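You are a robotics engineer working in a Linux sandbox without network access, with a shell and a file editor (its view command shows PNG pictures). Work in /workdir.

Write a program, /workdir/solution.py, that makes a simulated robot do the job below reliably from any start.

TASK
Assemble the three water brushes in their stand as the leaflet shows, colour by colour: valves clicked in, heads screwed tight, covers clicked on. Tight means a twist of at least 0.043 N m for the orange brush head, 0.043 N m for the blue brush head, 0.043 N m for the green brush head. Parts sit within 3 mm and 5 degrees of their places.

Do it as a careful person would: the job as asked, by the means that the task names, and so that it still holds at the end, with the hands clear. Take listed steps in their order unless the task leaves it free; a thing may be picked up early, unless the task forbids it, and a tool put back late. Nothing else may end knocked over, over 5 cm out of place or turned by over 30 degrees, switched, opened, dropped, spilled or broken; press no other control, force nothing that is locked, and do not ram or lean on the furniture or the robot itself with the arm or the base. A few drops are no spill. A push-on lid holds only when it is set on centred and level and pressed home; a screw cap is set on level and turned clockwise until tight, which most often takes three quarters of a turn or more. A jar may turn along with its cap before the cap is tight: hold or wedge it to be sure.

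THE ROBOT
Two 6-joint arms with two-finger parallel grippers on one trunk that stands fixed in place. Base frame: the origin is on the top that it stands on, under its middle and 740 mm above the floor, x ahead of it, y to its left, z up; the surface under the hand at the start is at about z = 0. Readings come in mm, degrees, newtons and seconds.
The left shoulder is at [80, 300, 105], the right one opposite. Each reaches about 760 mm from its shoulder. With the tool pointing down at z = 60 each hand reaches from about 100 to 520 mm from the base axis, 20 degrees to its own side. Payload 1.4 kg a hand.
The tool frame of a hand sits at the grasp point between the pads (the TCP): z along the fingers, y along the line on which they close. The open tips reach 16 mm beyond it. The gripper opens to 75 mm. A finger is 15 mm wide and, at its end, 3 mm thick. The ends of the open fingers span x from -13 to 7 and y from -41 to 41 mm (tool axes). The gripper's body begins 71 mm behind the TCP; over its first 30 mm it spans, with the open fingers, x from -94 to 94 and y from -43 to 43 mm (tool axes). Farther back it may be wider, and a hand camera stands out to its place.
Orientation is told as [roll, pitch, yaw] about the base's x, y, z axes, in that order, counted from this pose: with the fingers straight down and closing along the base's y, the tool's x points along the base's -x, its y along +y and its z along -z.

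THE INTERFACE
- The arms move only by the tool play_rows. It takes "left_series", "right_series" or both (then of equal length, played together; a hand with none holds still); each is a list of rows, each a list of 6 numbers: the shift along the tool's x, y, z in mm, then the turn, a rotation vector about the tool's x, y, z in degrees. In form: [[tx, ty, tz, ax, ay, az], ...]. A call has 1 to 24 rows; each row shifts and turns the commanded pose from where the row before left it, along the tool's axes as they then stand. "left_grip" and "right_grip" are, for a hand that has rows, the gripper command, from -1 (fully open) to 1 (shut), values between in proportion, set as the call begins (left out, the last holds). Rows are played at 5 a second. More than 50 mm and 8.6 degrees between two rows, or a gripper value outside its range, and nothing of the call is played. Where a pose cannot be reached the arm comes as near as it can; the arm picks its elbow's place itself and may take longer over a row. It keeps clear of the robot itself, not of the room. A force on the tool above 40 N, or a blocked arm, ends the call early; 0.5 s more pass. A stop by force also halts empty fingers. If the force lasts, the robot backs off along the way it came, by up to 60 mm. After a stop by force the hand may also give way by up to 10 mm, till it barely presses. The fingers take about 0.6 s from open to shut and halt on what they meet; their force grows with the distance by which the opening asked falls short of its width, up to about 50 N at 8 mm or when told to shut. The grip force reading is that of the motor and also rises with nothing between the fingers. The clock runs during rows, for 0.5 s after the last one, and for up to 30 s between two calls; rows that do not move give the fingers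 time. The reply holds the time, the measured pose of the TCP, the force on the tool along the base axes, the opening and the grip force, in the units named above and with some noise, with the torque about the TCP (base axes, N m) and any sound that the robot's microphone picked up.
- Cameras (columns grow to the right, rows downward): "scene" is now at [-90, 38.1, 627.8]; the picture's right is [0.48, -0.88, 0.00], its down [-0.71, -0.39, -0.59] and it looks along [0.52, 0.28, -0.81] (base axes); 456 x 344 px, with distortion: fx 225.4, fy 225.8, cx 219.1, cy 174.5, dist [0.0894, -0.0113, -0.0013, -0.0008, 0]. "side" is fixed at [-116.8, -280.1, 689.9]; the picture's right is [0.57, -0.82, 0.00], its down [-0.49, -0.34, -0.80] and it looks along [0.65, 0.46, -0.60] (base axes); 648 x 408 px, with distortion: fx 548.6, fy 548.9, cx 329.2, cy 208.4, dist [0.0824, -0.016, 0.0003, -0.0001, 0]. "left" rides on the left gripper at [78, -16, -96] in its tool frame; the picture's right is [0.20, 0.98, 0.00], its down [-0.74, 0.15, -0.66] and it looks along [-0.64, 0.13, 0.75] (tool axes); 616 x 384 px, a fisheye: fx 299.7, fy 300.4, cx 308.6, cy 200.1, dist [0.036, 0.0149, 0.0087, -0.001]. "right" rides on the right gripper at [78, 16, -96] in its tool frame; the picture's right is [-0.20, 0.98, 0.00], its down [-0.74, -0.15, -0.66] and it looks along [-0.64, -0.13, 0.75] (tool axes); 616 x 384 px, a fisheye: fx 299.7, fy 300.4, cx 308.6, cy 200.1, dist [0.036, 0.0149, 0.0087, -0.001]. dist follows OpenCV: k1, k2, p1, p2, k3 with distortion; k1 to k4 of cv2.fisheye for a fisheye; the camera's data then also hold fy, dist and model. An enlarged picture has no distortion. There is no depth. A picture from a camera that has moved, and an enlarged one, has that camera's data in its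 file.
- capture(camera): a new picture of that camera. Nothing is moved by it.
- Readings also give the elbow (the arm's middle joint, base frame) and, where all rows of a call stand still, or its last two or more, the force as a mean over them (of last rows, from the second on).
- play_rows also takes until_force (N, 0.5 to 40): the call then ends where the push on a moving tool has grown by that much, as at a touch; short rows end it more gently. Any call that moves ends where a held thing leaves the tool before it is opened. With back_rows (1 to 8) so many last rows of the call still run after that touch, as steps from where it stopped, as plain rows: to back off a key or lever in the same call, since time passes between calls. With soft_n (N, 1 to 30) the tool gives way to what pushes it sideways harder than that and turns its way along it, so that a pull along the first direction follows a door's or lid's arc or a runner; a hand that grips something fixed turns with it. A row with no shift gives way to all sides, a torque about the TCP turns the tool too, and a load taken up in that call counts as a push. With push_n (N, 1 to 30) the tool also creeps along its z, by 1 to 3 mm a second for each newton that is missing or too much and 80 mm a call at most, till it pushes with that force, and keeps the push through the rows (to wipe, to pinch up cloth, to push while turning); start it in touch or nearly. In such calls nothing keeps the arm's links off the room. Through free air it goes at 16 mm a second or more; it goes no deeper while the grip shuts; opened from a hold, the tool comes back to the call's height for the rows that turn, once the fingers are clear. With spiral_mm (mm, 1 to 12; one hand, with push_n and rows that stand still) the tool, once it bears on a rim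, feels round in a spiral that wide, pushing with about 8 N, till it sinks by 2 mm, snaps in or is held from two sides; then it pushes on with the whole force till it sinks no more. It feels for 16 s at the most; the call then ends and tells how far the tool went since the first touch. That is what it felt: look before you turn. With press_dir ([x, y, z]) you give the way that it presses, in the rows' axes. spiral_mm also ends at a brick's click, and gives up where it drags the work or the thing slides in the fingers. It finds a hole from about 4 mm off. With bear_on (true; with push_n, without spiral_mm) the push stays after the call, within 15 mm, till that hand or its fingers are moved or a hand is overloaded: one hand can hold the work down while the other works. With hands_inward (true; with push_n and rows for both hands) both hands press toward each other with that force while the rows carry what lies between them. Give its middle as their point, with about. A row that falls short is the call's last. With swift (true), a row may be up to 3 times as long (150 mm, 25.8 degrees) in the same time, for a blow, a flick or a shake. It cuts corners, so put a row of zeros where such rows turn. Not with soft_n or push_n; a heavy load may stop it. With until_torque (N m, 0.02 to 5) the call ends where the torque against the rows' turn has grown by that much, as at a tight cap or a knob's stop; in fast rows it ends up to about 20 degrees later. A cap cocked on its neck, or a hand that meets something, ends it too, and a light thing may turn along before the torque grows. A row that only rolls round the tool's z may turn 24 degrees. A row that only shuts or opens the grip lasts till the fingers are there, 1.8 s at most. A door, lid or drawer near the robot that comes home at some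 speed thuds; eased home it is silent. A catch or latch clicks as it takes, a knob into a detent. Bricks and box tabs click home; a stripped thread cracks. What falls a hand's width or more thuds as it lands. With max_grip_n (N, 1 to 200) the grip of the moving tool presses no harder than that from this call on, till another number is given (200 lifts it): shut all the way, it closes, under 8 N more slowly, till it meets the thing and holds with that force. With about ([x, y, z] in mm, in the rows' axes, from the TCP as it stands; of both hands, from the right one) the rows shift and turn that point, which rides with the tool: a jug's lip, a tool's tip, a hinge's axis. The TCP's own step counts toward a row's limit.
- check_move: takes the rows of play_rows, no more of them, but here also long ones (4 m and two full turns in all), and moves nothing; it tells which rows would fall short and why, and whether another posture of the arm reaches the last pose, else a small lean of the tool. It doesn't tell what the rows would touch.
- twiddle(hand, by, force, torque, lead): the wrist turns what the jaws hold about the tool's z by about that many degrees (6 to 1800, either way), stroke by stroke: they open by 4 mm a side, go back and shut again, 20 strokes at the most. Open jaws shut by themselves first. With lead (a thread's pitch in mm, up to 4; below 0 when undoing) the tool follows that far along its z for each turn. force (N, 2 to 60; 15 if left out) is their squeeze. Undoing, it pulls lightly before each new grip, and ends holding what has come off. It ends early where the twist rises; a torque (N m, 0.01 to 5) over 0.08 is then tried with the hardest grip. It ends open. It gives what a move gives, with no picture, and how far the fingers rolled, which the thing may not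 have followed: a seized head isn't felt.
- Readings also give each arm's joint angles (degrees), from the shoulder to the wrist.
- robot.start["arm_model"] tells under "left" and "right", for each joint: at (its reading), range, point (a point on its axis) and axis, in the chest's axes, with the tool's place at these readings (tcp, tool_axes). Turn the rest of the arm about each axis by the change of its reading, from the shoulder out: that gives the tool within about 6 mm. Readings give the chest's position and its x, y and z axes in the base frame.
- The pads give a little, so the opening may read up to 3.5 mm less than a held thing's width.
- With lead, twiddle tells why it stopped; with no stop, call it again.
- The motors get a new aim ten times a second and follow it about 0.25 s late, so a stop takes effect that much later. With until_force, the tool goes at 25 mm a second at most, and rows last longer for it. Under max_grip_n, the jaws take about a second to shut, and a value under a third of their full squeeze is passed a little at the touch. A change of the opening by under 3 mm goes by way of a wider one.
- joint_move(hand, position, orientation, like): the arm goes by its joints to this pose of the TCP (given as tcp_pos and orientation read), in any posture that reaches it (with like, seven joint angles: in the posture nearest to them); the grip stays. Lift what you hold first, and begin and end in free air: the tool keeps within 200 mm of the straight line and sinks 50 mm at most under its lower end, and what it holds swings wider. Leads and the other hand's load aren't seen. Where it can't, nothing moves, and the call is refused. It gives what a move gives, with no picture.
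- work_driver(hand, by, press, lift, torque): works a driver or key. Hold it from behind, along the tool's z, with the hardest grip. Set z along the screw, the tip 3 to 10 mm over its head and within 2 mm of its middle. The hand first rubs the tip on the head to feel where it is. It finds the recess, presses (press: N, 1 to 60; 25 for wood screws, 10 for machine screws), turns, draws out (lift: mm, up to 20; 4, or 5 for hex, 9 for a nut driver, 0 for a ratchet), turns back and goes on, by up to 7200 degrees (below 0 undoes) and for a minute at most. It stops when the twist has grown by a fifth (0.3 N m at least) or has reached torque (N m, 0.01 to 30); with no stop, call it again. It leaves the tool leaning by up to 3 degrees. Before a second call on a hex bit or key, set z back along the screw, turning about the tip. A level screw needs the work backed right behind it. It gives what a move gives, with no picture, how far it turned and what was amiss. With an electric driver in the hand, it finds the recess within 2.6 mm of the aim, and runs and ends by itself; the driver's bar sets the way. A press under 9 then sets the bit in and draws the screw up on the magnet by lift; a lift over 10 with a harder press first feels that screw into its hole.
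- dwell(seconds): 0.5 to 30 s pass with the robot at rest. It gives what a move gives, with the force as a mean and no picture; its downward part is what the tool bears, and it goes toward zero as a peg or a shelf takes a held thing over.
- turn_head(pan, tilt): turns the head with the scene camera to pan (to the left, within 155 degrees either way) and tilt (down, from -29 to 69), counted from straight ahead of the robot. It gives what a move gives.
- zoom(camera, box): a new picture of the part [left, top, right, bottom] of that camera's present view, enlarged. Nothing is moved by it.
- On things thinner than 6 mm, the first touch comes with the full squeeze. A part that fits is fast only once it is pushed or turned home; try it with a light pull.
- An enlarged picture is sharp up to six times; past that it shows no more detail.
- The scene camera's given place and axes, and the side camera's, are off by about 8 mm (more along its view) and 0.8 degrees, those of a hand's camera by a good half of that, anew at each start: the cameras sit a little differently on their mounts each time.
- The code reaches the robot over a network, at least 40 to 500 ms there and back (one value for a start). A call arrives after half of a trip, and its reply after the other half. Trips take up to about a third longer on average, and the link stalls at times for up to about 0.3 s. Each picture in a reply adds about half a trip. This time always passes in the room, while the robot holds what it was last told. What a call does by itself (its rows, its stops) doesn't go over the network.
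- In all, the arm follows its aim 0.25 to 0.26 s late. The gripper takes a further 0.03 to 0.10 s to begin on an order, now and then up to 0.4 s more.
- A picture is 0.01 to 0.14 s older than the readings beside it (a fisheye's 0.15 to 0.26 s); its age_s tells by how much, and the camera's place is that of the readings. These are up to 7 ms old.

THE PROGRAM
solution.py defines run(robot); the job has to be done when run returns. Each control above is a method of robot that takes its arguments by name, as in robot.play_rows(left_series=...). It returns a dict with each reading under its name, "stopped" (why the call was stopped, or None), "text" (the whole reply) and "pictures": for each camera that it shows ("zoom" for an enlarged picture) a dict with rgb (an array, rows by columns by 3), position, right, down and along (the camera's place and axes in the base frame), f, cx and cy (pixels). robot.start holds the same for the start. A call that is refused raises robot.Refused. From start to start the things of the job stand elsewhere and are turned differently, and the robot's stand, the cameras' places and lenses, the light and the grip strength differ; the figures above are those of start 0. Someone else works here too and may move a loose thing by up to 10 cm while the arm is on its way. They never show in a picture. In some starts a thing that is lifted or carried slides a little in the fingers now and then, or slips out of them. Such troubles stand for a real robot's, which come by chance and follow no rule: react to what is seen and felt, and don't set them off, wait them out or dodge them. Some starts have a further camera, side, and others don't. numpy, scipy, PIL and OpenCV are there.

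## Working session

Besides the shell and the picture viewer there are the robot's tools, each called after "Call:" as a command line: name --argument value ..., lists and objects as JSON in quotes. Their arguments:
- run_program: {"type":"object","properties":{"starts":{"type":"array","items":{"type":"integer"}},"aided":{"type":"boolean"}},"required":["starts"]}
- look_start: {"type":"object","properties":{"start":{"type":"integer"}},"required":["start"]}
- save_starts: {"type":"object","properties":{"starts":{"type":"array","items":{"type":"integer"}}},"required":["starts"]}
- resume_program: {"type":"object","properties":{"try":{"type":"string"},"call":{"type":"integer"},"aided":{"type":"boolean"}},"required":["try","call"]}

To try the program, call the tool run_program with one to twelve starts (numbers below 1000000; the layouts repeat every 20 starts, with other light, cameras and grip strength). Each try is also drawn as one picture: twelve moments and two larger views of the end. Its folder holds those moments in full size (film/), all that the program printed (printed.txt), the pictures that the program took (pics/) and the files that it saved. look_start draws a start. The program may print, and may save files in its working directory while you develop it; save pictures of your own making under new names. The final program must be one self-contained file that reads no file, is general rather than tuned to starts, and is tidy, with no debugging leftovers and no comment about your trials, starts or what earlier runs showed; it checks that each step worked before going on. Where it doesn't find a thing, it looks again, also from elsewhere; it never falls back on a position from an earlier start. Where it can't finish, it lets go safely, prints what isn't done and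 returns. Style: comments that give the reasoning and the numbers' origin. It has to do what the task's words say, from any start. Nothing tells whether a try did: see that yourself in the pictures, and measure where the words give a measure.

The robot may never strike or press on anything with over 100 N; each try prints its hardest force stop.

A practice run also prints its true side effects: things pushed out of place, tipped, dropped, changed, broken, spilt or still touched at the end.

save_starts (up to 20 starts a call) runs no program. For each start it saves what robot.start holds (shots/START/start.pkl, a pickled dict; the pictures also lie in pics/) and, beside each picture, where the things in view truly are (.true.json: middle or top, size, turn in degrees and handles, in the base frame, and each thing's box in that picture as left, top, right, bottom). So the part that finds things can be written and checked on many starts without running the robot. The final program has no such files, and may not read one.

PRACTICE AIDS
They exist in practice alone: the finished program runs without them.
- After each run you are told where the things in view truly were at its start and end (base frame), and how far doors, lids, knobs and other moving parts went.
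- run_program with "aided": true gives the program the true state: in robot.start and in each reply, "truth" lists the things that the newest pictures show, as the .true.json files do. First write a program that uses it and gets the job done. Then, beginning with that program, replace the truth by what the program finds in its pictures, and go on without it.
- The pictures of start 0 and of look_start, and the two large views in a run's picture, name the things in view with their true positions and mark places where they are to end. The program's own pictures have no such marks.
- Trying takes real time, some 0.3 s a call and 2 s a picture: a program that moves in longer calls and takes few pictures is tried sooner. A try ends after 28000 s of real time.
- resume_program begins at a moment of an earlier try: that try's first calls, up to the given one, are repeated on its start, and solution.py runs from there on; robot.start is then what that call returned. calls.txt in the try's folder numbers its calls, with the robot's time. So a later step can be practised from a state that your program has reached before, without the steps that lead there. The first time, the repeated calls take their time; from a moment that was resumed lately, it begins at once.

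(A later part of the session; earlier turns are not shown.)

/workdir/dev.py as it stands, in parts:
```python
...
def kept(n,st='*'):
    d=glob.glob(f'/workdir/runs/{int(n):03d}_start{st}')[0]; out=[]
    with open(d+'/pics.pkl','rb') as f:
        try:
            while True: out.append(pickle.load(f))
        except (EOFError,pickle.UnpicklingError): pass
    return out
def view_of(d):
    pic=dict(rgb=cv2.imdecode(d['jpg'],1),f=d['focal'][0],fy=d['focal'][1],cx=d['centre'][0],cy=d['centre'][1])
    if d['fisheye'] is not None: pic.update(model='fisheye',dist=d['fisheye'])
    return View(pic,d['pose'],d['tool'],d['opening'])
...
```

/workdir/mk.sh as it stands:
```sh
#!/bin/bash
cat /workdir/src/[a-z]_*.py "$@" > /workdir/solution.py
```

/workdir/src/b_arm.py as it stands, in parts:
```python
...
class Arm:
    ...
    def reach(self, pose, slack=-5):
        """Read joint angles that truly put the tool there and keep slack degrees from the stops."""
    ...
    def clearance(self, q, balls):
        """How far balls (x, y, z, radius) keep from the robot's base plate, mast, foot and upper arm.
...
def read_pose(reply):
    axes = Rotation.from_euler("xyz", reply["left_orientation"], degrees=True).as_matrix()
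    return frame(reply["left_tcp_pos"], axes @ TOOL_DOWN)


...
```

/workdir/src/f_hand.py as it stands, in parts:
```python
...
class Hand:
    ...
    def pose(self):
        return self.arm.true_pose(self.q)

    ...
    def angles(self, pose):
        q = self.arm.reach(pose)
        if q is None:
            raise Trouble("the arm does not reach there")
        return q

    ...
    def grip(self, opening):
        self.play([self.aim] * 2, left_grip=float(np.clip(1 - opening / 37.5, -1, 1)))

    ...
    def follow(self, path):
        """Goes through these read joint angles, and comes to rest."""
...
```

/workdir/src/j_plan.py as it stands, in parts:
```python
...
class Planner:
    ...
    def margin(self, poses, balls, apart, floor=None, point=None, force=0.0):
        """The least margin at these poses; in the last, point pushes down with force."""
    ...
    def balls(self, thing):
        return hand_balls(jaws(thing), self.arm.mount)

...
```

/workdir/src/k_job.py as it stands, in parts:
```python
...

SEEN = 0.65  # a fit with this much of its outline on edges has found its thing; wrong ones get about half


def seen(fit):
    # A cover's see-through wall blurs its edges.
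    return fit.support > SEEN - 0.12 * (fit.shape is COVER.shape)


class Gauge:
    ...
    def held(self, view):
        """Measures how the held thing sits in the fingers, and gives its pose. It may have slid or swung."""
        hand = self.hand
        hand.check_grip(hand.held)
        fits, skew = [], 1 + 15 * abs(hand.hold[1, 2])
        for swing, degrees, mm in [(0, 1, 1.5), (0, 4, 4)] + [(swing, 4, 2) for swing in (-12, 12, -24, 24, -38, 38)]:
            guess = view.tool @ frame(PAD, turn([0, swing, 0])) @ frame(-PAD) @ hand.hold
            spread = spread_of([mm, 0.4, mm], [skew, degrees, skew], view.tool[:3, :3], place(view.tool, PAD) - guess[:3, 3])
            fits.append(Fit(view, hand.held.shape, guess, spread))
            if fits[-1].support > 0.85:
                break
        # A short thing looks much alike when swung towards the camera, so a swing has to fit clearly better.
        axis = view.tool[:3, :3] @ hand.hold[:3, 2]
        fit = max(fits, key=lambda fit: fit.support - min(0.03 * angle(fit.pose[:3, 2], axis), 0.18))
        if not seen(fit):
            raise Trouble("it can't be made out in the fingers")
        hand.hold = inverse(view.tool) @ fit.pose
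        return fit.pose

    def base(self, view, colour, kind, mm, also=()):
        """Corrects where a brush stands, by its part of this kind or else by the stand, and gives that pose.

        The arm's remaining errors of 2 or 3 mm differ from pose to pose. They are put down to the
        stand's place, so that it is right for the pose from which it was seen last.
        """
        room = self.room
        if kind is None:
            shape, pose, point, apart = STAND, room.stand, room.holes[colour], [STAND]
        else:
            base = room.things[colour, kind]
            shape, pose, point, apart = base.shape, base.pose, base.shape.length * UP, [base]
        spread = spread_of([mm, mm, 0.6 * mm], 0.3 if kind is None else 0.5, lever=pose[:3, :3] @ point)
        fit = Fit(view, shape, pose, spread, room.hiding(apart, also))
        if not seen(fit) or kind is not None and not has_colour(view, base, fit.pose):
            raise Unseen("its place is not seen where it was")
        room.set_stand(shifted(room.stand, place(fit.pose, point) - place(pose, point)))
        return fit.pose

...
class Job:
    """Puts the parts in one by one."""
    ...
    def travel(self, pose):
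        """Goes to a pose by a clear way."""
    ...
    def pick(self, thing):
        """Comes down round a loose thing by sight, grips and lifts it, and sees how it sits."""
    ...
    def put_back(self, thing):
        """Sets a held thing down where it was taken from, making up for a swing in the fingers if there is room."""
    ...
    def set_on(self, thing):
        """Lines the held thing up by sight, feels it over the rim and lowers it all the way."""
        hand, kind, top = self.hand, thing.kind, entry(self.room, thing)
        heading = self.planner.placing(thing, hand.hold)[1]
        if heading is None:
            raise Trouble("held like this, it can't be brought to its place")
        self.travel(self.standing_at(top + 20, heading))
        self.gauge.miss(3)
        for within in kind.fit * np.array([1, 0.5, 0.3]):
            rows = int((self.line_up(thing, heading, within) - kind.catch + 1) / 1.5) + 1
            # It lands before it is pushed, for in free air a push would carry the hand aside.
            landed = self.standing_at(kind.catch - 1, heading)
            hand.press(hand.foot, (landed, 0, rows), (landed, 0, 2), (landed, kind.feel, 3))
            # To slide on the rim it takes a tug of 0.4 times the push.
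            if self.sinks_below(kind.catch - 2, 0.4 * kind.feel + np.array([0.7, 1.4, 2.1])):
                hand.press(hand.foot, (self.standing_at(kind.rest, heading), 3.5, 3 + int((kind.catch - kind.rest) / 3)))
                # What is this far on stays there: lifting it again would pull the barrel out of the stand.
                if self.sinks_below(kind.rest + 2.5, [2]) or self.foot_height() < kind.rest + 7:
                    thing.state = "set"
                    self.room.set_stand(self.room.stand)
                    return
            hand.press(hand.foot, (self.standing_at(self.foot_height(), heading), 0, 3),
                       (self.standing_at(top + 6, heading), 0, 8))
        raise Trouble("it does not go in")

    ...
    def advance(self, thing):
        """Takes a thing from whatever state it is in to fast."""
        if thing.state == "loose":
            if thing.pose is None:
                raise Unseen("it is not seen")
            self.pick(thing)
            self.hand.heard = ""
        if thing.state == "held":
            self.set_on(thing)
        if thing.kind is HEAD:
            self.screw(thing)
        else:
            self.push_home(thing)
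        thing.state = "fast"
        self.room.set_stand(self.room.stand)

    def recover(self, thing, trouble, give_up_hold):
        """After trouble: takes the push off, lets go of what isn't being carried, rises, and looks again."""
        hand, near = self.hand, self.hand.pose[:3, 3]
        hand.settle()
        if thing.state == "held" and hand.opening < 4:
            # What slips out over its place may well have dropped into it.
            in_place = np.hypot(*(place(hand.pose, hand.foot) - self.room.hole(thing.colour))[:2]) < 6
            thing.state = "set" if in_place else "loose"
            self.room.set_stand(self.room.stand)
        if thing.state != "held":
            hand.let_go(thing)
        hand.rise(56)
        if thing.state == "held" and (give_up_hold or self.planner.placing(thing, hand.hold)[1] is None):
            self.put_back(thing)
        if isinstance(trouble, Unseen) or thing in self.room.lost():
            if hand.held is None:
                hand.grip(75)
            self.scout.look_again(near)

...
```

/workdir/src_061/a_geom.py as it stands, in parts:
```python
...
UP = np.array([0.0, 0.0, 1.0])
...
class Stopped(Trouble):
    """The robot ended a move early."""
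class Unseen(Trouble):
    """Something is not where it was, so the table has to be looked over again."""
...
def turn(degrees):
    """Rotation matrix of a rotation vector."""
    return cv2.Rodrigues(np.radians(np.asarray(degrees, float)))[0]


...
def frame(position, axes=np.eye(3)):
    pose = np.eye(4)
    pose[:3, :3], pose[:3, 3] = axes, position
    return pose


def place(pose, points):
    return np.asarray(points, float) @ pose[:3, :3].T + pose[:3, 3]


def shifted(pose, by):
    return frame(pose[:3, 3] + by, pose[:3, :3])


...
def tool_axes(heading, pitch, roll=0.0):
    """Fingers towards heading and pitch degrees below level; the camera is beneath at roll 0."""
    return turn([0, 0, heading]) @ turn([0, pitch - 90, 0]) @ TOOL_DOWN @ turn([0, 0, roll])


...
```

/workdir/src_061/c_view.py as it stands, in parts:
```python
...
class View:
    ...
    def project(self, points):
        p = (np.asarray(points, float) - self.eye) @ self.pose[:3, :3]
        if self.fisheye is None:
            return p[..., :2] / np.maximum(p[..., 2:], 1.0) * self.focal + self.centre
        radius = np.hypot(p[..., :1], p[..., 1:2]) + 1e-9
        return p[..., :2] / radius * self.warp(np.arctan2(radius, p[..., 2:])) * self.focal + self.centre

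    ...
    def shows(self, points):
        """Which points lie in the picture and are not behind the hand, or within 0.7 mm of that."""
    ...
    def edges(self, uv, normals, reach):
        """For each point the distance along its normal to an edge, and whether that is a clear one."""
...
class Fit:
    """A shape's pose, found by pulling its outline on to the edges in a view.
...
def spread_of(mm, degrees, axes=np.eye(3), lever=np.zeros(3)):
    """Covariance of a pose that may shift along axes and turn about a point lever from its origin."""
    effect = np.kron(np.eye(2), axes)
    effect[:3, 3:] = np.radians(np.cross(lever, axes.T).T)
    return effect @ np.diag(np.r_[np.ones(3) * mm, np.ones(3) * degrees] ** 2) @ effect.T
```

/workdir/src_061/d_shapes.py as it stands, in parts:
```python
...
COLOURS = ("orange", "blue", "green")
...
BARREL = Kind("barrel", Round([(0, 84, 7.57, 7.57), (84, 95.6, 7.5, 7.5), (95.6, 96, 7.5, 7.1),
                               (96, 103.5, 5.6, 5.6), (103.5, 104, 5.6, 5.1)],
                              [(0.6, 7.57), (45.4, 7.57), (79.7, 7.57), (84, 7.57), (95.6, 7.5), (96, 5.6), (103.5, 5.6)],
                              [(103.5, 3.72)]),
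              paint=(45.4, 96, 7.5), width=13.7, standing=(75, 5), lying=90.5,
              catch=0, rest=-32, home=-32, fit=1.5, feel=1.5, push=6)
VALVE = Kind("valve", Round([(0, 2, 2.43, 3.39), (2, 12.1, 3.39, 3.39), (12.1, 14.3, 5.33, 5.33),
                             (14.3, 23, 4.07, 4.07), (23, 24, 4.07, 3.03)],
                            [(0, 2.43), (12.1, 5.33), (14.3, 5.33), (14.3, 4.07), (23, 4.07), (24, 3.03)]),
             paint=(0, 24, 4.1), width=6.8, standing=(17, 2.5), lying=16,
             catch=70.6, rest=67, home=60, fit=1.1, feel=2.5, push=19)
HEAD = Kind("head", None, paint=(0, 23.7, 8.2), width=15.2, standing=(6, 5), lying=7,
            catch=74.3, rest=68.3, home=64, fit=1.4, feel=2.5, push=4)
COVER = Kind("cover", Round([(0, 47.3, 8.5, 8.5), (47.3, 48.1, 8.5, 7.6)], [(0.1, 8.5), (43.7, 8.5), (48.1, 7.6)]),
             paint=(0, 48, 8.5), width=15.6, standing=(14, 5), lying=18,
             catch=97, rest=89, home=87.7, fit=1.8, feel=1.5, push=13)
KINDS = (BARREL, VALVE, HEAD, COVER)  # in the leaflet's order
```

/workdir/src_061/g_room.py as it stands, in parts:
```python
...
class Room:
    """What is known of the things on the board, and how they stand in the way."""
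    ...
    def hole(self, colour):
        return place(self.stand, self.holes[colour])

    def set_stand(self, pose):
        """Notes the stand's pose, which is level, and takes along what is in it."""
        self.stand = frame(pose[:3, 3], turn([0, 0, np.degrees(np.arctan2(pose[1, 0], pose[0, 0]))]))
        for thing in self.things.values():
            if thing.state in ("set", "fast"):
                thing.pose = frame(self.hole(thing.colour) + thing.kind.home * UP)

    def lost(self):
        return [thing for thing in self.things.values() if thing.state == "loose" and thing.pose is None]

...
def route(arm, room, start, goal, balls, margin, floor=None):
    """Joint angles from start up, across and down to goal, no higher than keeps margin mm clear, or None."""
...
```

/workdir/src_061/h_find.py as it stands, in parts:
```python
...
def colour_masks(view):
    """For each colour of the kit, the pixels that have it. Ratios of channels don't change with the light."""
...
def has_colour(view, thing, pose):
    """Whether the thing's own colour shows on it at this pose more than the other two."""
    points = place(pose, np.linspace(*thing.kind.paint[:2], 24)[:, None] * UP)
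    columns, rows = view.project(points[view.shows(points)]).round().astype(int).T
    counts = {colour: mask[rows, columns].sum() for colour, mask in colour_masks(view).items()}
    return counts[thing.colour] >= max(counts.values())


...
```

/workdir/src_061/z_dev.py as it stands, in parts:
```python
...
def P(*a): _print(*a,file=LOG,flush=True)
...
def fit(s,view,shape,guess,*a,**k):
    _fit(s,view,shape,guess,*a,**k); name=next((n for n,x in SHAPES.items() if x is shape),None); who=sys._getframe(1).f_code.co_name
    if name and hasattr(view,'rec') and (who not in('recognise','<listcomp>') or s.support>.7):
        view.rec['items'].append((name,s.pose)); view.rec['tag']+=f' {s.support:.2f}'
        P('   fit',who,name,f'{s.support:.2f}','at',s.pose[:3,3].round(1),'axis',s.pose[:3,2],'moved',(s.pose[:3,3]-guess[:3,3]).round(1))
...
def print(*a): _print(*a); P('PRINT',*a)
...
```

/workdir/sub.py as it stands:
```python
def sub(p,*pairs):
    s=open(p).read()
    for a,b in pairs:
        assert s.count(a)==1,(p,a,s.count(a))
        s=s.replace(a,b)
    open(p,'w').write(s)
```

View /workdir/v/a.png

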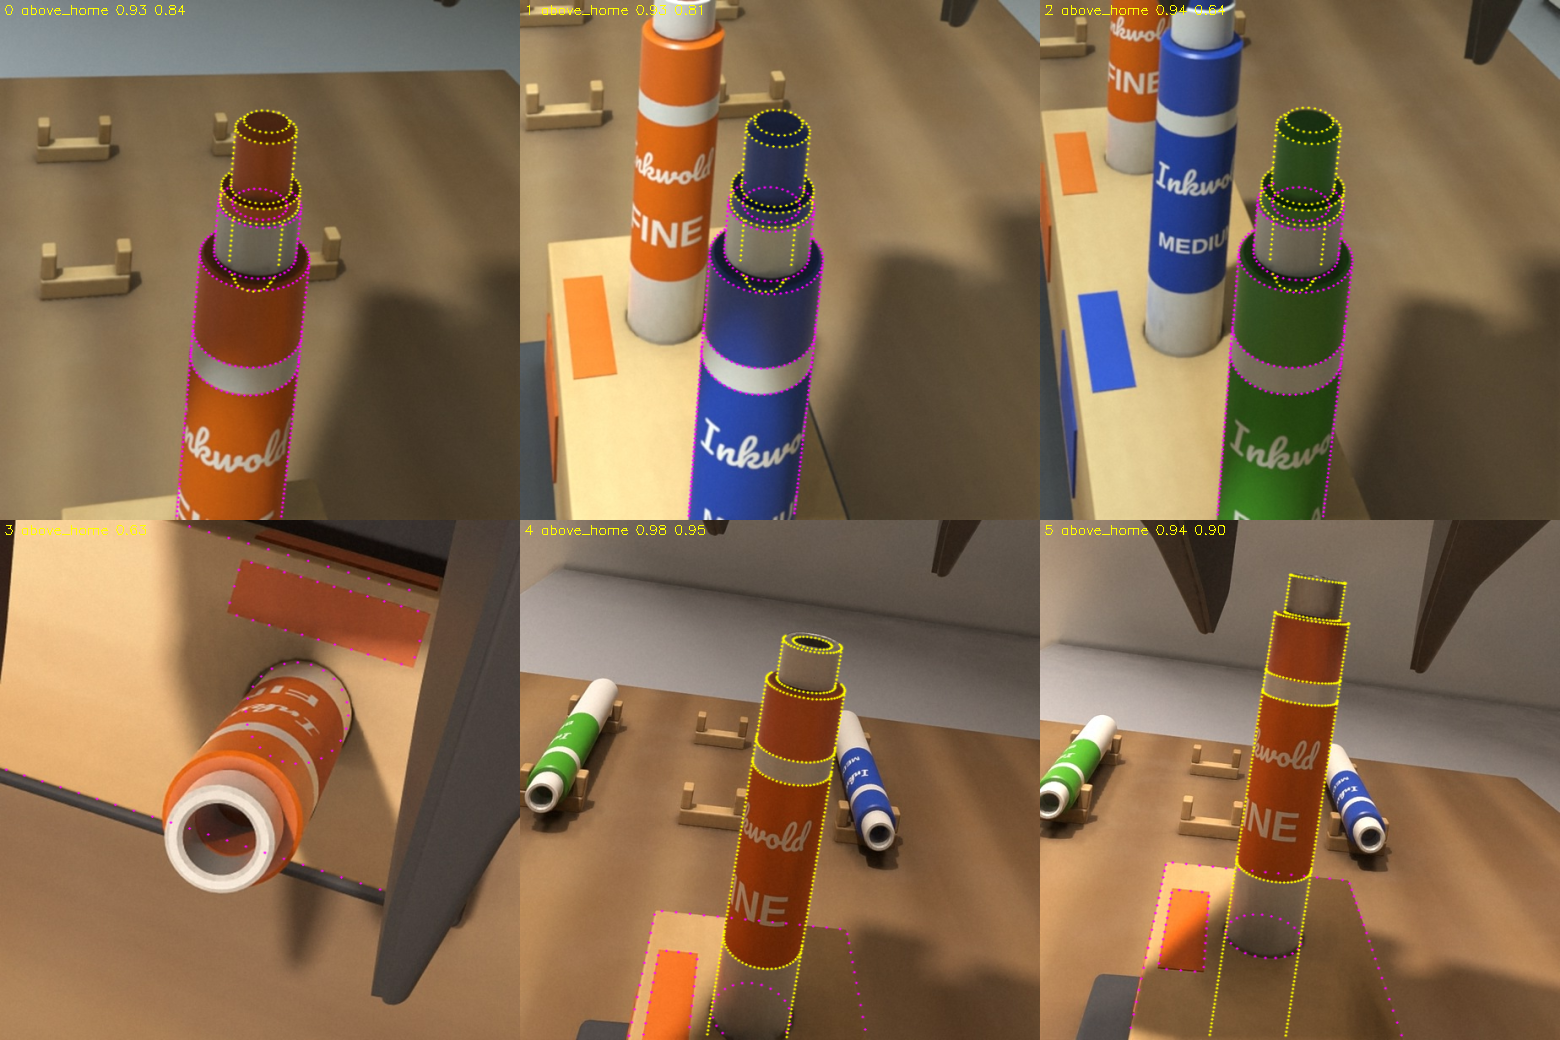

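```bash
cd /workdir; cat > t39.py <<'E'
from t19 import *
import collections,re
R=collections.defaultdict(list)
room=Room()
for st in (1,152,29,237,258,279,300):
    K=kept(65,st); last=-9
    for i,k in enumerate(K):
        names=[n for n,p in k['items']]
        if not names or not k['tag'].startswith(('above_home','miss')): continue
        v=None
        def trial(kind,col,barrel):
            global v
            v=v or view_of(k); t=room.things[col,kind]; home=barrel@frame((kind.home-BARREL.home)*UP)
            hid=(lambda P,e:P[:,2]<home[2,3]+12) if kind is VALVE else None
            f=Fit(v,t.shape,home,spread_of([.25,.25,3],.8),hid); return f.support
        col=lambda p:COLOURS[int(np.argmin(abs(np.array([550,485,420])-p[0,3])))]
        if k['tag'].startswith('above_home') and len(names)==2:
            b=k['items'][0][1]
            if names[1]=='VALVE.shape': R['head absent'].append(trial(HEAD,col(b),b))
            if names[1].startswith('HEADS') and i-last>4: last=i; R['cover absent'].append(trial(COVER,col(b),b))
            if names[1]=='BARREL.shape': b=k['items'][1][1]; R['valve absent (top)'].append(trial(VALVE,col(b),b))
        if k['tag'].startswith('miss') and names[0]=='VALVE.shape' and k['items'][0][1][2,3]-k['items'][-1][1][2,3]>116:
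            b=k['items'][-1][1]; R['valve absent'].append(trial(VALVE,col(b),b))
for k,v in R.items(): print(k,len(v),np.sort(v)[::-1][:10],np.median(v))
E
python t39.py
```

```text
valve absent (top) 23 [0.83 0.72 0.71 0.71 0.7  0.7  0.69 0.68 0.68 0.67] 0.657548838360874
valve absent 21 [0.67 0.66 0.63 0.62 0.58 0.58 0.5  0.37 0.33 0.25] 0.24342657796783082
head absent 21 [0.37 0.37 0.36 0.34 0.34 0.34 0.33 0.31 0.3  0.3 ] 0.27103908541024874
cover absent 43 [0.41 0.37 0.34 0.32 0.28 0.27 0.27 0.27 0.26 0.26] 0.16268569697055882
```

```bash
cd /workdir; cat > t40.py <<'E'
from t19 import *
import collections,re
R=collections.defaultdict(list)
room=Room()
for st in (1,152,29,237,258,279,300,321,342,363):
    K=kept(65,st)
    for i,k in enumerate(K):
        names=[n for n,p in k['items']]
        if not names or not k['tag'].startswith(('above_home','miss')): continue
        def trial(barrel):
            col=COLOURS[int(np.argmin(abs(np.array([550,485,420])-barrel[0,3])))]; kind=VALVE
            v=view_of(k); t=room.things[col,kind]; home=barrel@frame((kind.home-BARREL.home)*UP)
            f=Fit(v,t.shape,home,spread_of([.25,.25,3],.8),lambda P,e:P[:,2]<home[2,3]+12)
            pts=place(f.pose,np.linspace(16,23,8)[:,None]*UP); pts=pts[v.shows(pts)]; c,r=v.project(pts).round().astype(int).T
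            return round(f.support,2),round((f.pose[2,3]-home[2,3]),1),int(colour_masks(v)[col][r,c].sum())
        if k['tag'].startswith('above_home') and len(names)==2:
            if names[1]=='VALVE.shape': R['present'].append(trial(k['items'][0][1]))
            if names[1]=='BARREL.shape': R['valve absent (top)'].append(trial(k['items'][1][1]))
        if k['tag'].startswith('miss') and names[0]=='VALVE.shape' and k['items'][0][1][2,3]-k['items'][-1][1][2,3]>116:
            R['valve absent'].append(trial(k['items'][-1][1]))
for k,v in R.items(): print(k,len(v),' '.join('%.2f/%.1f/%d'%x for x in sorted(v)))
E
python t40.py
```

```text
valve absent (top) 32 0.00/0.0/0 0.21/0.1/0 0.38/-8.3/8 0.45/-10.3/0 0.48/-10.4/0 0.50/-10.6/8 0.51/3.9/1 0.52/-10.1/0 0.52/3.3/3 0.53/-10.1/2 0.55/-10.3/1 0.55/2.9/0 0.59/-5.9/0 0.59/4.0/6 0.66/-5.3/8 0.67/-5.9/3 0.67/-5.9/4 0.67/-5.9/5 0.68/3.2/1 0.68/3.8/2 0.69/-11.3/0 0.70/-6.2/2 0.70/3.4/0 0.70/3.9/4 0.71/-5.9/3 0.71/-5.9/6 0.71/3.5/4 0.71/4.2/3 0.72/-5.6/1 0.73/-5.8/2 0.74/-6.8/3 0.83/-12.0/0
valve absent 30 0.00/0.0/0 0.00/0.0/0 0.00/0.0/0 0.15/0.2/0 0.17/0.2/0 0.19/0.1/0 0.20/0.3/0 0.21/0.1/0 0.21/0.2/0 0.22/0.0/0 0.22/0.2/0 0.23/0.1/0 0.24/0.1/0 0.25/0.2/0 0.26/0.2/0 0.33/0.2/0 0.37/0.2/0 0.50/-11.7/0 0.50/-11.7/0 0.58/-11.8/0 0.58/-10.0/0 0.61/-10.0/0 0.62/-10.9/0 0.63/-10.7/0 0.65/-10.5/0 0.66/-10.6/0 0.66/-10.5/0 0.67/-11.9/0 0.67/-11.8/0 0.75/-11.9/0
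present 30 0.63/-0.4/8 0.67/-0.5/8 0.72/-0.6/8 0.74/-0.5/8 0.75/-0.7/8 0.75/-0.6/8 0.77/-0.7/8 0.77/-0.6/8 0.78/-0.5/8 0.79/-0.5/8 0.81/-0.6/8 0.82/-0.6/8 0.82/-0.5/8 0.82/-0.5/8 0.82/-0.4/8 0.83/-0.6/8 0.83/-0.5/8 0.84/-0.7/8 0.84/-0.7/8 0.84/-0.4/8 0.85/-0.4/8 0.86/-0.6/8 0.86/-0.6/8 0.88/-0.6/8 0.89/-0.4/8 0.90/-0.5/8 0.90/-0.5/8 0.91/-0.5/8 0.92/-0.6/8 0.92/-0.5/8
```

```bash
cd /workdir; python - <<'E'
from sub import sub
sub('src/k_job.py',
('''SEEN = 0.65  # a fit with this much of its outline on edges has found its thing; wrong ones get about half


def seen(fit):
    # A cover's see-through wall blurs its edges.
    return fit.support > SEEN - 0.12 * (fit.shape is COVER.shape)
''','''# How much of its outline a fit must have on edges. Where the thing is missing it gets up to about 0.4.
CLEAR = 0.65  # for a thing whose pose is open, so that a half right fit is turned down
FAINT = 0.53  # for one that can sit in one way only, and for a cover, whose see-through wall blurs its edges


def seen(fit):
    return fit.support > (FAINT if fit.shape is COVER.shape else CLEAR)
'''),
("        if not seen(fit) or kind is not None and not has_colour(view, base, fit.pose):","        if fit.support < FAINT or kind is not None and not has_colour(view, base, fit.pose):"),
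('''        if not seen(fit):
            thing.state, thing.pose = "loose", None
            raise Unseen("it is not seen in its place")
        return (fit.pose[:3, 3] - home[:3, 3]) @ home[:3, 2]
''','''        above = (fit.pose[:3, 3] - home[:3, 3]) @ home[:3, 2]
        # Nothing can sit below home: such a fit has taken the barrel's neck for a valve.
        if fit.support < FAINT or above < -3:
            thing.state, thing.pose = "loose", None
            raise Unseen("it is not seen in its place")
        return above
'''),
('''        if thing.state == "loose":
            if thing.pose is None:
                raise Unseen("it is not seen")
            self.pick(thing)
''','''        if thing in self.room.lost():
            if thing.first_pose is None:
                raise Unseen("it is not seen")
            # What was picked up and now is nowhere on the table may be in its place after all.
            self.room.put_in(thing, "set")
        if thing.state == "loose":
            self.pick(thing)
'''),
('''                    thing.state = "set"
                    self.room.set_stand(self.room.stand)
                    return
''','''                    return self.room.put_in(thing, "set")
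'''),
('''        thing.state = "fast"
        self.room.set_stand(self.room.stand)
''','''        self.room.put_in(thing, "fast")
'''),
('''            # What slips out over its place may well have dropped into it.
            in_place = np.hypot(*(place(hand.pose, hand.foot) - self.room.hole(thing.colour))[:2]) < 6
            thing.state = "set" if in_place else "loose"
            self.room.set_stand(self.room.stand)
''','''            thing.state = "loose"
            # What slips out over its place may well have dropped into it.
            if np.hypot(*(place(hand.pose, hand.foot) - self.room.hole(thing.colour))[:2]) < 6:
                self.room.put_in(thing, "set")
'''))
sub('src/g_room.py',
('''                thing.pose = frame(self.hole(thing.colour) + thing.kind.home * UP)
''','''                self.put_in(thing, thing.state)

    def put_in(self, thing, state):
        """Notes that a thing is in its place in the stand."""
        thing.state, thing.pose = state, frame(self.hole(thing.colour) + thing.kind.home * UP)
'''))
E
grep -h "SLIP" runs/065*/log.txt | wc -l; for f in runs/065*/log.txt; do awk -v f=$f '/^>> (pick|set_on)/{w=$2" "$3" "$4} /SLIP/{print substr(f,10,8), w, $(NF-3), $(NF-1)}' $f; done | awk '$5>4 || $6>4' | head -40
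```

```text
6
start29/ picking orange barrel 9.1 5.0
start29/ set_on orange cover 0.7 4.5
```

```bash
cd /workdir; cat > x2.py <<'E'
LIMIT=5000; REAL=6000
PLAN={}; RNG=[None]
_m2=Job.mount
def mount2(job,thing):
    hand,room=job.hand,job.room
    if RNG[0] is None:
        RNG[0]=rng=np.random.default_rng(int(abs(job.robot.start['left_tcp_pos'][0])*10+abs(job.robot.start['right_tcp_pos'][2])*10))
        for k in KINDS:
            a,b=rng.permutation(3)[:2]
            if rng.random()<.7: PLAN[COLOURS[a],k]='drop'
            if k is not VALVE and rng.random()<.5: PLAN[COLOURS[b],k]='move'
        print('PLAN',{f'{c} {k.name}':v for (c,k),v in PLAN.items()})
    rng=RNG[0]
    if PLAN.get((thing.colour,thing.kind))=='move' and thing.pose is not None:
        try:
            job.pick(thing); tool,pose=job.taken_from
            for _ in range(300):
                d=rng.uniform(50,100)*turn([0,0,rng.uniform(0,360)])[:,0]
                if thing.kind is BARREL: d[2]=-5.5
                new=shifted(pose,d); pts=place(new,np.linspace(0,thing.shape.length,8)[:,None]*UP); pts[:,2]=room.floor+20
                q=hand.arm.reach(shifted(tool,d))
                if 175<pts[:,0].min() and pts[:,0].max()<790 and 50<pts[:,1].min() and pts[:,1].max()<290 and room.clearance(np.c_[pts,0*pts[:,0]],floor=-99)>24 and job.planner.margin([shifted(tool,d)],job.planner.balls(thing),[thing],-99)>4: break
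            else: d=np.zeros(3)
            job.taken_from=(shifted(tool,d),shifted(pose,d)); job.put_back(thing); print('MOVED',thing,d.round())
            mid=room.stand[:3,3]; job.travel(frame(mid+[-80,0,190],tool_axes(-15,60)))
            thing.pose=pose; thing.first_pose=None
        except Trouble as e: print('move failed',e)
    _m2(job,thing)
Job.mount=mount2
_tr=Job.travel
def travel2(job,pose):
    hand=job.hand; t=hand.held
    if t is not None and PLAN.get((t.colour,t.kind))=='drop':
        del PLAN[t.colour,t.kind]
        path=route(hand.arm,job.room,hand.q,hand.angles(pose),hand.balls(),9)
        n=int(RNG[0].integers(1,len(path))); hand.follow(path[:n])
        hand.grip(hand.opening+8); hand.grip(0); print('DROPPED',t,place(hand.pose,hand.foot).round())
        raise Stopped('slipped')
    return _tr(job,pose)
Job.travel=travel2
E
./mk.sh x2.py
```

```text
(no output)
```

Call:
run_program --starts '[237,258,279,300,321,342]'

```text
start 237: the program ran to its end; ended at 1812 s after 753 calls; force stops 0; side effects: none; picture: runs/066_start237/film.png
truly, at the start (base frame, mm): orange brush barrel middle [721.0, 189.0, 22.0], turned 90.0 degrees; blue brush barrel middle [721.0, 129.0, 22.0], turned 90.0 degrees; green brush barrel middle [721.0, 249.0, 22.0], turned 90.0 degrees; orange brush valve middle [335.0, 130.0, 22.0], turned 180.0 degrees; orange brush head middle [270.0, 250.0, 39.0], turned 180.0 degrees; orange bristle cover middle [205.0, 190.0, 33.0], turned 180.0 degrees; blue brush valve middle [335.0, 250.0, 22.0], turned 180.0 degrees; blue brush head middle [270.0, 190.0, 40.0], turned 180.0 degrees; blue bristle cover middle [205.0, 130.0, 33.0], turned 180.0 degrees; green brush valve middle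 [335.0, 190.0, 22.0], turned 180.0 degrees; green brush head middle [270.0, 130.0, 42.0], turned 180.0 degrees; green bristle cover middle [205.0, 250.0, 33.0], turned 180.0 degrees; water brush stand middle [485.0, 180.0, 29.0], turned 180.0 degrees; brush project board middle [485.0, 160.0, 12.0], turned 180.0 degrees; water brush leaflet middle [530.0, -150.0, 133.0], turned 175.0 degrees
truly, at the end (base frame, mm): orange brush barrel middle [550.0, 180.0, 69.0], turned 153.0 degrees; blue brush barrel middle [485.0, 180.0, 69.0], turned -73.0 degrees; green brush barrel middle [420.0, 180.0, 69.0], turned 83.0 degrees; orange brush valve middle [550.0, 180.0, 121.0], turned -30.0 degrees; orange brush head middle [550.0, 180.0, 143.0], turned -78.0 degrees; orange bristle cover middle [550.0, 180.0, 161.0], turned -126.0 degrees; blue brush valve middle [485.0, 180.0, 121.0], turned -163.0 degrees; blue brush head middle [485.0, 180.0, 144.0], turned -144.0 degrees; blue bristle cover middle [485.0, 180.0, 161.0], turned -166.0 degrees; green brush valve middle [420.0, 180.0, 121.0], turned -94.0 degrees; green brush head middle [420.0, 180.0, 146.0], turned -140.0 degrees; green bristle cover middle [420.0, 180.0, 161.0], turned 164.0 degrees; water brush leaflet middle [530.0, -150.0, 133.0], turned 175.0 degrees; water brush stand middle [485.0, 180.0, 29.0], turned 180.0 degrees; brush project board middle [485.0, 160.0, 12.0], turned 180.0 degrees
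PLAN {'green barrel': 'drop', 'green head': 'drop', 'green cover': 'move'}
DROPPED green barrel [430. 181. 166.]
green barrel: slipped
DROPPED green head [277. 131.  53.]
green head: slipped
MOVED green cover [-25. -59.   0.]
green cover: it is not seen where it was
All three brushes are assembled.

start 258: the program ran to its end; ended at 2057 s after 833 calls; force stops 0; side effects: none; picture: runs/066_start258/film.png
truly, at the start (base frame, mm): orange brush barrel middle [721.0, 189.0, 22.0], turned 90.0 degrees; blue brush barrel middle [721.0, 129.0, 22.0], turned 90.0 degrees; green brush barrel middle [721.0, 249.0, 22.0], turned 90.0 degrees; orange brush valve middle [335.0, 130.0, 22.0], turned 180.0 degrees; orange brush head middle [270.0, 250.0, 39.0], turned 180.0 degrees; orange bristle cover middle [205.0, 190.0, 33.0], turned 180.0 degrees; blue brush valve middle [335.0, 250.0, 22.0], turned 180.0 degrees; blue brush head middle [270.0, 190.0, 40.0], turned 180.0 degrees; blue bristle cover middle [205.0, 130.0, 33.0], turned 180.0 degrees; green brush valve middle [335.0, 190.0, 22.0], turned 180.0 degrees; green brush head middle [270.0, 130.0, 42.0], turned 180.0 degrees; green bristle cover middle [205.0, 250.0, 33.0], turned 180.0 degrees; water brush stand middle [485.0, 180.0, 29.0], turned 180.0 degrees; water brush leaflet middle [408.0, -138.0, 133.0], turned 176.0 degrees; brush project board middle [485.0, 160.0, 12.0], turned 180.0 degrees
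truly, at the end (base frame, mm): orange brush barrel middle [550.0, 180.0, 69.0], turned 116.0 degrees; blue brush barrel middle [485.0, 180.0, 69.0], turned -76.0 degrees; green brush barrel middle [420.0, 181.0, 69.0], turned -151.0 degrees; orange brush valve middle [550.0, 180.0, 121.0], turned -29.0 degrees; orange brush head middle [550.0, 180.0, 143.0], turned -77.0 degrees; orange bristle cover middle [550.0, 180.0, 161.0], turned -124.0 degrees; blue brush valve middle [485.0, 180.0, 121.0], turned -153.0 degrees; blue brush head middle [485.0, 180.0, 144.0], turned -156.0 degrees; blue bristle cover middle [485.0, 180.0, 161.0], turned -166.0 degrees; green brush valve middle [420.0, 181.0, 121.0], turned 117.0 degrees; green brush head middle [420.0, 181.0, 146.0], turned -124.0 degrees; green bristle cover middle [420.0, 181.0, 161.0], turned -140.0 degrees; water brush leaflet middle [408.0, -138.0, 133.0], turned 176.0 degrees; water brush stand middle [484.0, 180.0, 29.0], turned 180.0 degrees; brush project board middle [485.0, 160.0, 12.0], turned -180.0 degrees
PLAN {'orange barrel': 'move', 'green head': 'move', 'blue cover': 'drop'}
MOVED orange barrel [-24. -91.  -6.]
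orange barrel: it is not seen where it was
orange barrel: it is not seen where it was
MOVED green head [-10.  55.   0.]
green head: it is not seen where it was
green head: the hand is held up on its way down
DROPPED blue cover [374. 118. 162.]
blue cover: slipped
All three brushes are assembled.

start 279: the program ran to its end; ended at 1769 s after 642 calls; force stops 0; side effects: none; picture: runs/066_start279/film.png
truly, at the start (base frame, mm): orange brush barrel middle [721.0, 189.0, 22.0], turned 90.0 degrees; blue brush barrel middle [721.0, 129.0, 22.0], turned 90.0 degrees; green brush barrel middle [721.0, 249.0, 22.0], turned 90.0 degrees; orange brush valve middle [335.0, 130.0, 22.0], turned 180.0 degrees; orange brush head middle [270.0, 250.0, 39.0], turned 180.0 degrees; orange bristle cover middle [205.0, 190.0, 33.0], turned 180.0 degrees; blue brush valve middle [335.0, 250.0, 22.0], turned 180.0 degrees; blue brush head middle [270.0, 190.0, 40.0], turned 180.0 degrees; blue bristle cover middle [205.0, 130.0, 33.0], turned 180.0 degrees; green brush valve middle [335.0, 190.0, 22.0], turned 180.0 degrees; green brush head middle [270.0, 130.0, 42.0], turned 180.0 degrees; green bristle cover middle [205.0, 250.0, 33.0], turned 180.0 degrees; water brush stand middle [485.0, 180.0, 29.0], turned 180.0 degrees; brush project board middle [485.0, 160.0, 12.0], turned 180.0 degrees; water brush leaflet middle [495.0, -136.0, 133.0], turned -178.0 degrees
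truly, at the end (base frame, mm): orange brush barrel middle [550.0, 180.0, 69.0], turned 8.0 degrees; blue brush barrel middle [485.0, 180.0, 69.0], turned -17.0 degrees; green brush barrel middle [420.0, 180.0, 69.0], turned -57.0 degrees; orange brush valve middle [550.0, 180.0, 121.0], turned 101.0 degrees; orange brush head middle [521.0, 181.0, 79.0], turned 144.0 degrees; orange bristle cover middle [205.0, 190.0, 33.0], turned 180.0 degrees; blue brush valve middle [485.0, 180.0, 121.0], turned -156.0 degrees; blue brush head middle [485.0, 180.0, 144.0], turned -150.0 degrees; blue bristle cover middle [485.0, 180.0, 161.0], turned -162.0 degrees; green brush valve middle [420.0, 180.0, 121.0], turned -150.0 degrees; green brush head middle [420.0, 180.0, 146.0], turned -133.0 degrees; green bristle cover middle [420.0, 180.0, 161.0], turned -138.0 degrees; water brush leaflet middle [495.0, -136.0, 133.0], turned -178.0 degrees; water brush stand middle [484.0, 180.0, 29.0], turned 180.0 degrees; brush project board middle [485.0, 160.0, 12.0], turned 180.0 degrees
PLAN {'blue barrel': 'drop', 'orange valve': 'drop', 'orange head': 'drop', 'orange cover': 'drop', 'blue cover': 'move'}
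DROPPED blue barrel [486. 179. 110.]
blue barrel: slipped
DROPPED orange valve [464. 134. 106.]
orange valve: slipped
DROPPED orange head [525. 183. 152.]
orange head: slipped
orange head: no way to grip it leaves the hand room
orange head: no way to grip it leaves the hand room
orange head: no way to grip it leaves the hand room
orange head: no way to grip it leaves the hand room
orange head: no way to grip it leaves the hand room
MOVED blue cover [ 69. -33.   0.]
blue cover: it is not seen where it was
Not done: orange head, orange cover

start 300: the program ran to its end; ended at 1460 s after 577 calls; force stops 0; side effects: none; picture: runs/066_start300/film.png
truly, at the start (base frame, mm): orange brush barrel middle [721.0, 189.0, 22.0], turned 90.0 degrees; blue brush barrel middle [721.0, 129.0, 22.0], turned 90.0 degrees; green brush barrel middle [721.0, 249.0, 22.0], turned 90.0 degrees; orange brush valve middle [335.0, 130.0, 22.0], turned 180.0 degrees; orange brush head middle [270.0, 250.0, 39.0], turned 180.0 degrees; orange bristle cover middle [205.0, 190.0, 33.0], turned 180.0 degrees; blue brush valve middle [335.0, 250.0, 22.0], turned 180.0 degrees; blue brush head middle [270.0, 190.0, 40.0], turned 180.0 degrees; blue bristle cover middle [205.0, 130.0, 33.0], turned 180.0 degrees; green brush valve middle [335.0, 190.0, 22.0], turned 180.0 degrees; green brush head middle [270.0, 130.0, 42.0], turned 180.0 degrees; green bristle cover middle [205.0, 250.0, 33.0], turned 180.0 degrees; water brush stand middle [485.0, 180.0, 29.0], turned 180.0 degrees; brush project board middle [485.0, 160.0, 12.0], turned 180.0 degrees; water brush leaflet middle [538.0, -149.0, 133.0], turned 178.0 degrees
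truly, at the end (base frame, mm): orange brush barrel middle [550.0, 180.0, 69.0], turned 10.0 degrees; blue brush barrel middle [485.0, 180.0, 69.0], turned -130.0 degrees; green brush barrel middle [420.0, 180.0, 69.0], turned -135.0 degrees; orange brush valve middle [384.0, 46.0, 14.0], turned 38.0 degrees; orange brush head middle [270.0, 250.0, 39.0], turned 180.0 degrees; orange bristle cover middle [205.0, 190.0, 33.0], turned 180.0 degrees; blue brush valve middle [485.0, 180.0, 121.0], turned -143.0 degrees; blue brush head middle [485.0, 180.0, 144.0], turned 166.0 degrees; blue bristle cover middle [485.0, 180.0, 161.0], turned -176.0 degrees; green brush valve middle [420.0, 180.0, 121.0], turned 125.0 degrees; green brush head middle [420.0, 180.0, 146.0], turned 141.0 degrees; green bristle cover middle [420.0, 180.0, 161.0], turned 142.0 degrees; water brush leaflet middle [538.0, -149.0, 133.0], turned 178.0 degrees; water brush stand middle [485.0, 180.0, 29.0], turned 180.0 degrees; brush project board middle [485.0, 160.0, 12.0], turned 180.0 degrees
PLAN {'orange valve': 'drop'}
blue barrel: the arm stopped (stopped in row 12 (left hand): the held thing left the tool; the commanded pose is now the measured one)
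blue barrel: there is no clear way for the arm
DROPPED orange valve [403. 125.  81.]
orange valve: slipped
orange valve: no way to grip it leaves the hand room
orange valve: no way to grip it leaves the hand room
orange valve: no way to grip it leaves the hand room
orange valve: no way to grip it leaves the hand room
orange valve: no way to grip it leaves the hand room
Not done: orange valve, orange head, orange cover

start 321: the program ran to its end; ended at 3100 s after 1165 calls; force stops 0; side effects: none; picture: runs/066_start321/film.png
truly, at the start (base frame, mm): orange brush barrel middle [721.0, 189.0, 22.0], turned 90.0 degrees; blue brush barrel middle [721.0, 129.0, 22.0], turned 90.0 degrees; green brush barrel middle [721.0, 249.0, 22.0], turned 90.0 degrees; orange brush valve middle [335.0, 130.0, 22.0], turned 180.0 degrees; orange brush head middle [270.0, 250.0, 39.0], turned 180.0 degrees; orange bristle cover middle [205.0, 190.0, 33.0], turned 180.0 degrees; blue brush valve middle [335.0, 250.0, 22.0], turned 180.0 degrees; blue brush head middle [270.0, 190.0, 40.0], turned 180.0 degrees; blue bristle cover middle [205.0, 130.0, 33.0], turned 180.0 degrees; green brush valve middle [335.0, 190.0, 22.0], turned 180.0 degrees; green brush head middle [270.0, 130.0, 42.0], turned 180.0 degrees; green bristle cover middle [205.0, 250.0, 33.0], turned 180.0 degrees; water brush stand middle [485.0, 180.0, 29.0], turned 180.0 degrees; brush project board middle [485.0, 160.0, 12.0], turned 180.0 degrees; water brush leaflet middle [531.0, -145.0, 133.0], turned -177.0 degrees
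truly, at the end (base frame, mm): orange brush barrel middle [549.0, 180.0, 69.0], turned -45.0 degrees; blue brush barrel middle [485.0, 180.0, 69.0], turned -93.0 degrees; green brush barrel middle [420.0, 180.0, 69.0], turned -54.0 degrees; orange brush valve middle [549.0, 180.0, 121.0], turned -98.0 degrees; orange brush head middle [549.0, 180.0, 143.0], turned -112.0 degrees; orange bristle cover middle [454.0, 277.0, 17.0], turned -174.0 degrees; blue brush valve middle [485.0, 180.0, 121.0], turned 163.0 degrees; blue brush head middle [485.0, 180.0, 144.0], turned 170.0 degrees; blue bristle cover middle [485.0, 180.0, 161.0], turned -155.0 degrees; green brush valve middle [420.0, 180.0, 121.0], turned -156.0 degrees; green brush head middle [420.0, 180.0, 146.0], turned -163.0 degrees; green bristle cover middle [420.0, 180.0, 161.0], turned 140.0 degrees; water brush leaflet middle [531.0, -145.0, 133.0], turned -177.0 degrees; water brush stand middle [485.0, 180.0, 29.0], turned 180.0 degrees; brush project board middle [485.0, 160.0, 12.0], turned 180.0 degrees
PLAN {'orange barrel': 'drop', 'blue barrel': 'move', 'blue valve': 'drop', 'green head': 'drop', 'orange head': 'move', 'orange cover': 'drop', 'blue cover': 'move'}
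DROPPED orange barrel [586. 184.  48.]
orange barrel: slipped
MOVED blue barrel [-30. -64.  -6.]
blue barrel: it is not seen where it was
DROPPED blue valve [364. 241.  64.]
blue valve: slipped
MOVED orange head [64.  3.  0.]
orange head: it is not seen where it was
DROPPED green head [382. 155. 124.]
green head: slipped
DROPPED orange cover [472. 181. 198.]
orange cover: slipped
orange cover: the hand is held up on its way down
orange cover: it does not go in
orange cover: the hand is held up on its way down
orange cover: it does not go in
orange cover: it does not go in
MOVED blue cover [ 47. -59.   0.]
blue cover: it is not seen where it was
Not done: orange cover

start 342: the program ran to its end; ended at 2910 s after 1008 calls; force stops 0; side effects: none; picture: runs/066_start342/film.png
truly, at the start (base frame, mm): orange brush barrel middle [721.0, 189.0, 22.0], turned 90.0 degrees; blue brush barrel middle [721.0, 129.0, 22.0], turned 90.0 degrees; green brush barrel middle [721.0, 249.0, 22.0], turned 90.0 degrees; orange brush valve middle [335.0, 130.0, 22.0], turned 180.0 degrees; orange brush head middle [270.0, 250.0, 39.0], turned 180.0 degrees; orange bristle cover middle [205.0, 190.0, 33.0], turned 180.0 degrees; blue brush valve middle [335.0, 250.0, 22.0], turned 180.0 degrees; blue brush head middle [270.0, 190.0, 40.0], turned 180.0 degrees; blue bristle cover middle [205.0, 130.0, 33.0], turned 180.0 degrees; green brush valve middle [335.0, 190.0, 22.0], turned 180.0 degrees; green brush head middle [270.0, 130.0, 42.0], turned 180.0 degrees; green bristle cover middle [205.0, 250.0, 33.0], turned 180.0 degrees; water brush stand middle [485.0, 180.0, 29.0], turned 180.0 degrees; water brush leaflet middle [465.0, -142.0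, 133.0], turned -177.0 degrees; brush project board middle [485.0, 160.0, 12.0], turned 180.0 degrees
truly, at the end (base frame, mm): orange brush barrel middle [551.0, 179.0, 69.0], turned 24.0 degrees; blue brush barrel middle [485.0, 180.0, 69.0], turned -63.0 degrees; green brush barrel middle [488.0, -36.0, 7.0], turned -86.0 degrees; orange brush valve middle [551.0, 179.0, 121.0], turned -149.0 degrees; orange brush head middle [551.0, 179.0, 143.0], turned 162.0 degrees; orange bristle cover middle [551.0, 179.0, 161.0], turned -125.0 degrees; blue brush valve middle [485.0, 180.0, 121.0], turned -164.0 degrees; blue brush head middle [485.0, 180.0, 144.0], turned -162.0 degrees; blue bristle cover middle [337.0, 118.0, 30.0], turned 153.0 degrees; green brush valve middle [335.0, 190.0, 22.0], turned -180.0 degrees; green brush head middle [270.0, 130.0, 42.0], turned -180.0 degrees; green bristle cover middle [205.0, 250.0, 33.0], turned -180.0 degrees; water brush leaflet middle [465.0, -142.0, 133.0], turned -177.0 degrees; water brush stand middle [485.0, 180.0, 29.0], turned 180.0 degrees; brush project board middle [485.0, 160.0, 12.0], turned -180.0 degrees
PLAN {'green barrel': 'drop', 'green valve': 'drop', 'blue head': 'drop', 'blue cover': 'drop'}
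DROPPED green barrel [490. 202. 134.]
green barrel: slipped
green barrel: it is not seen in its place
green barrel: it is not seen in its place
green barrel: it is not seen in its place
green barrel: it is not seen in its place
green barrel: it is not seen in its place
DROPPED blue head [270. 191.  43.]
blue head: slipped
blue head: the fingers stand at 7 mm, not on it
blue head: the fingers stand at 7 mm, not on it
DROPPED blue cover [333. 112. 142.]
blue cover: slipped
blue cover: it does not go in
blue cover: it does not go in
blue cover: the hand is held up on its way down
blue cover: it does not go in
blue cover: it does not go in
Not done: green barrel, green valve, green head, blue cover, green cover
```

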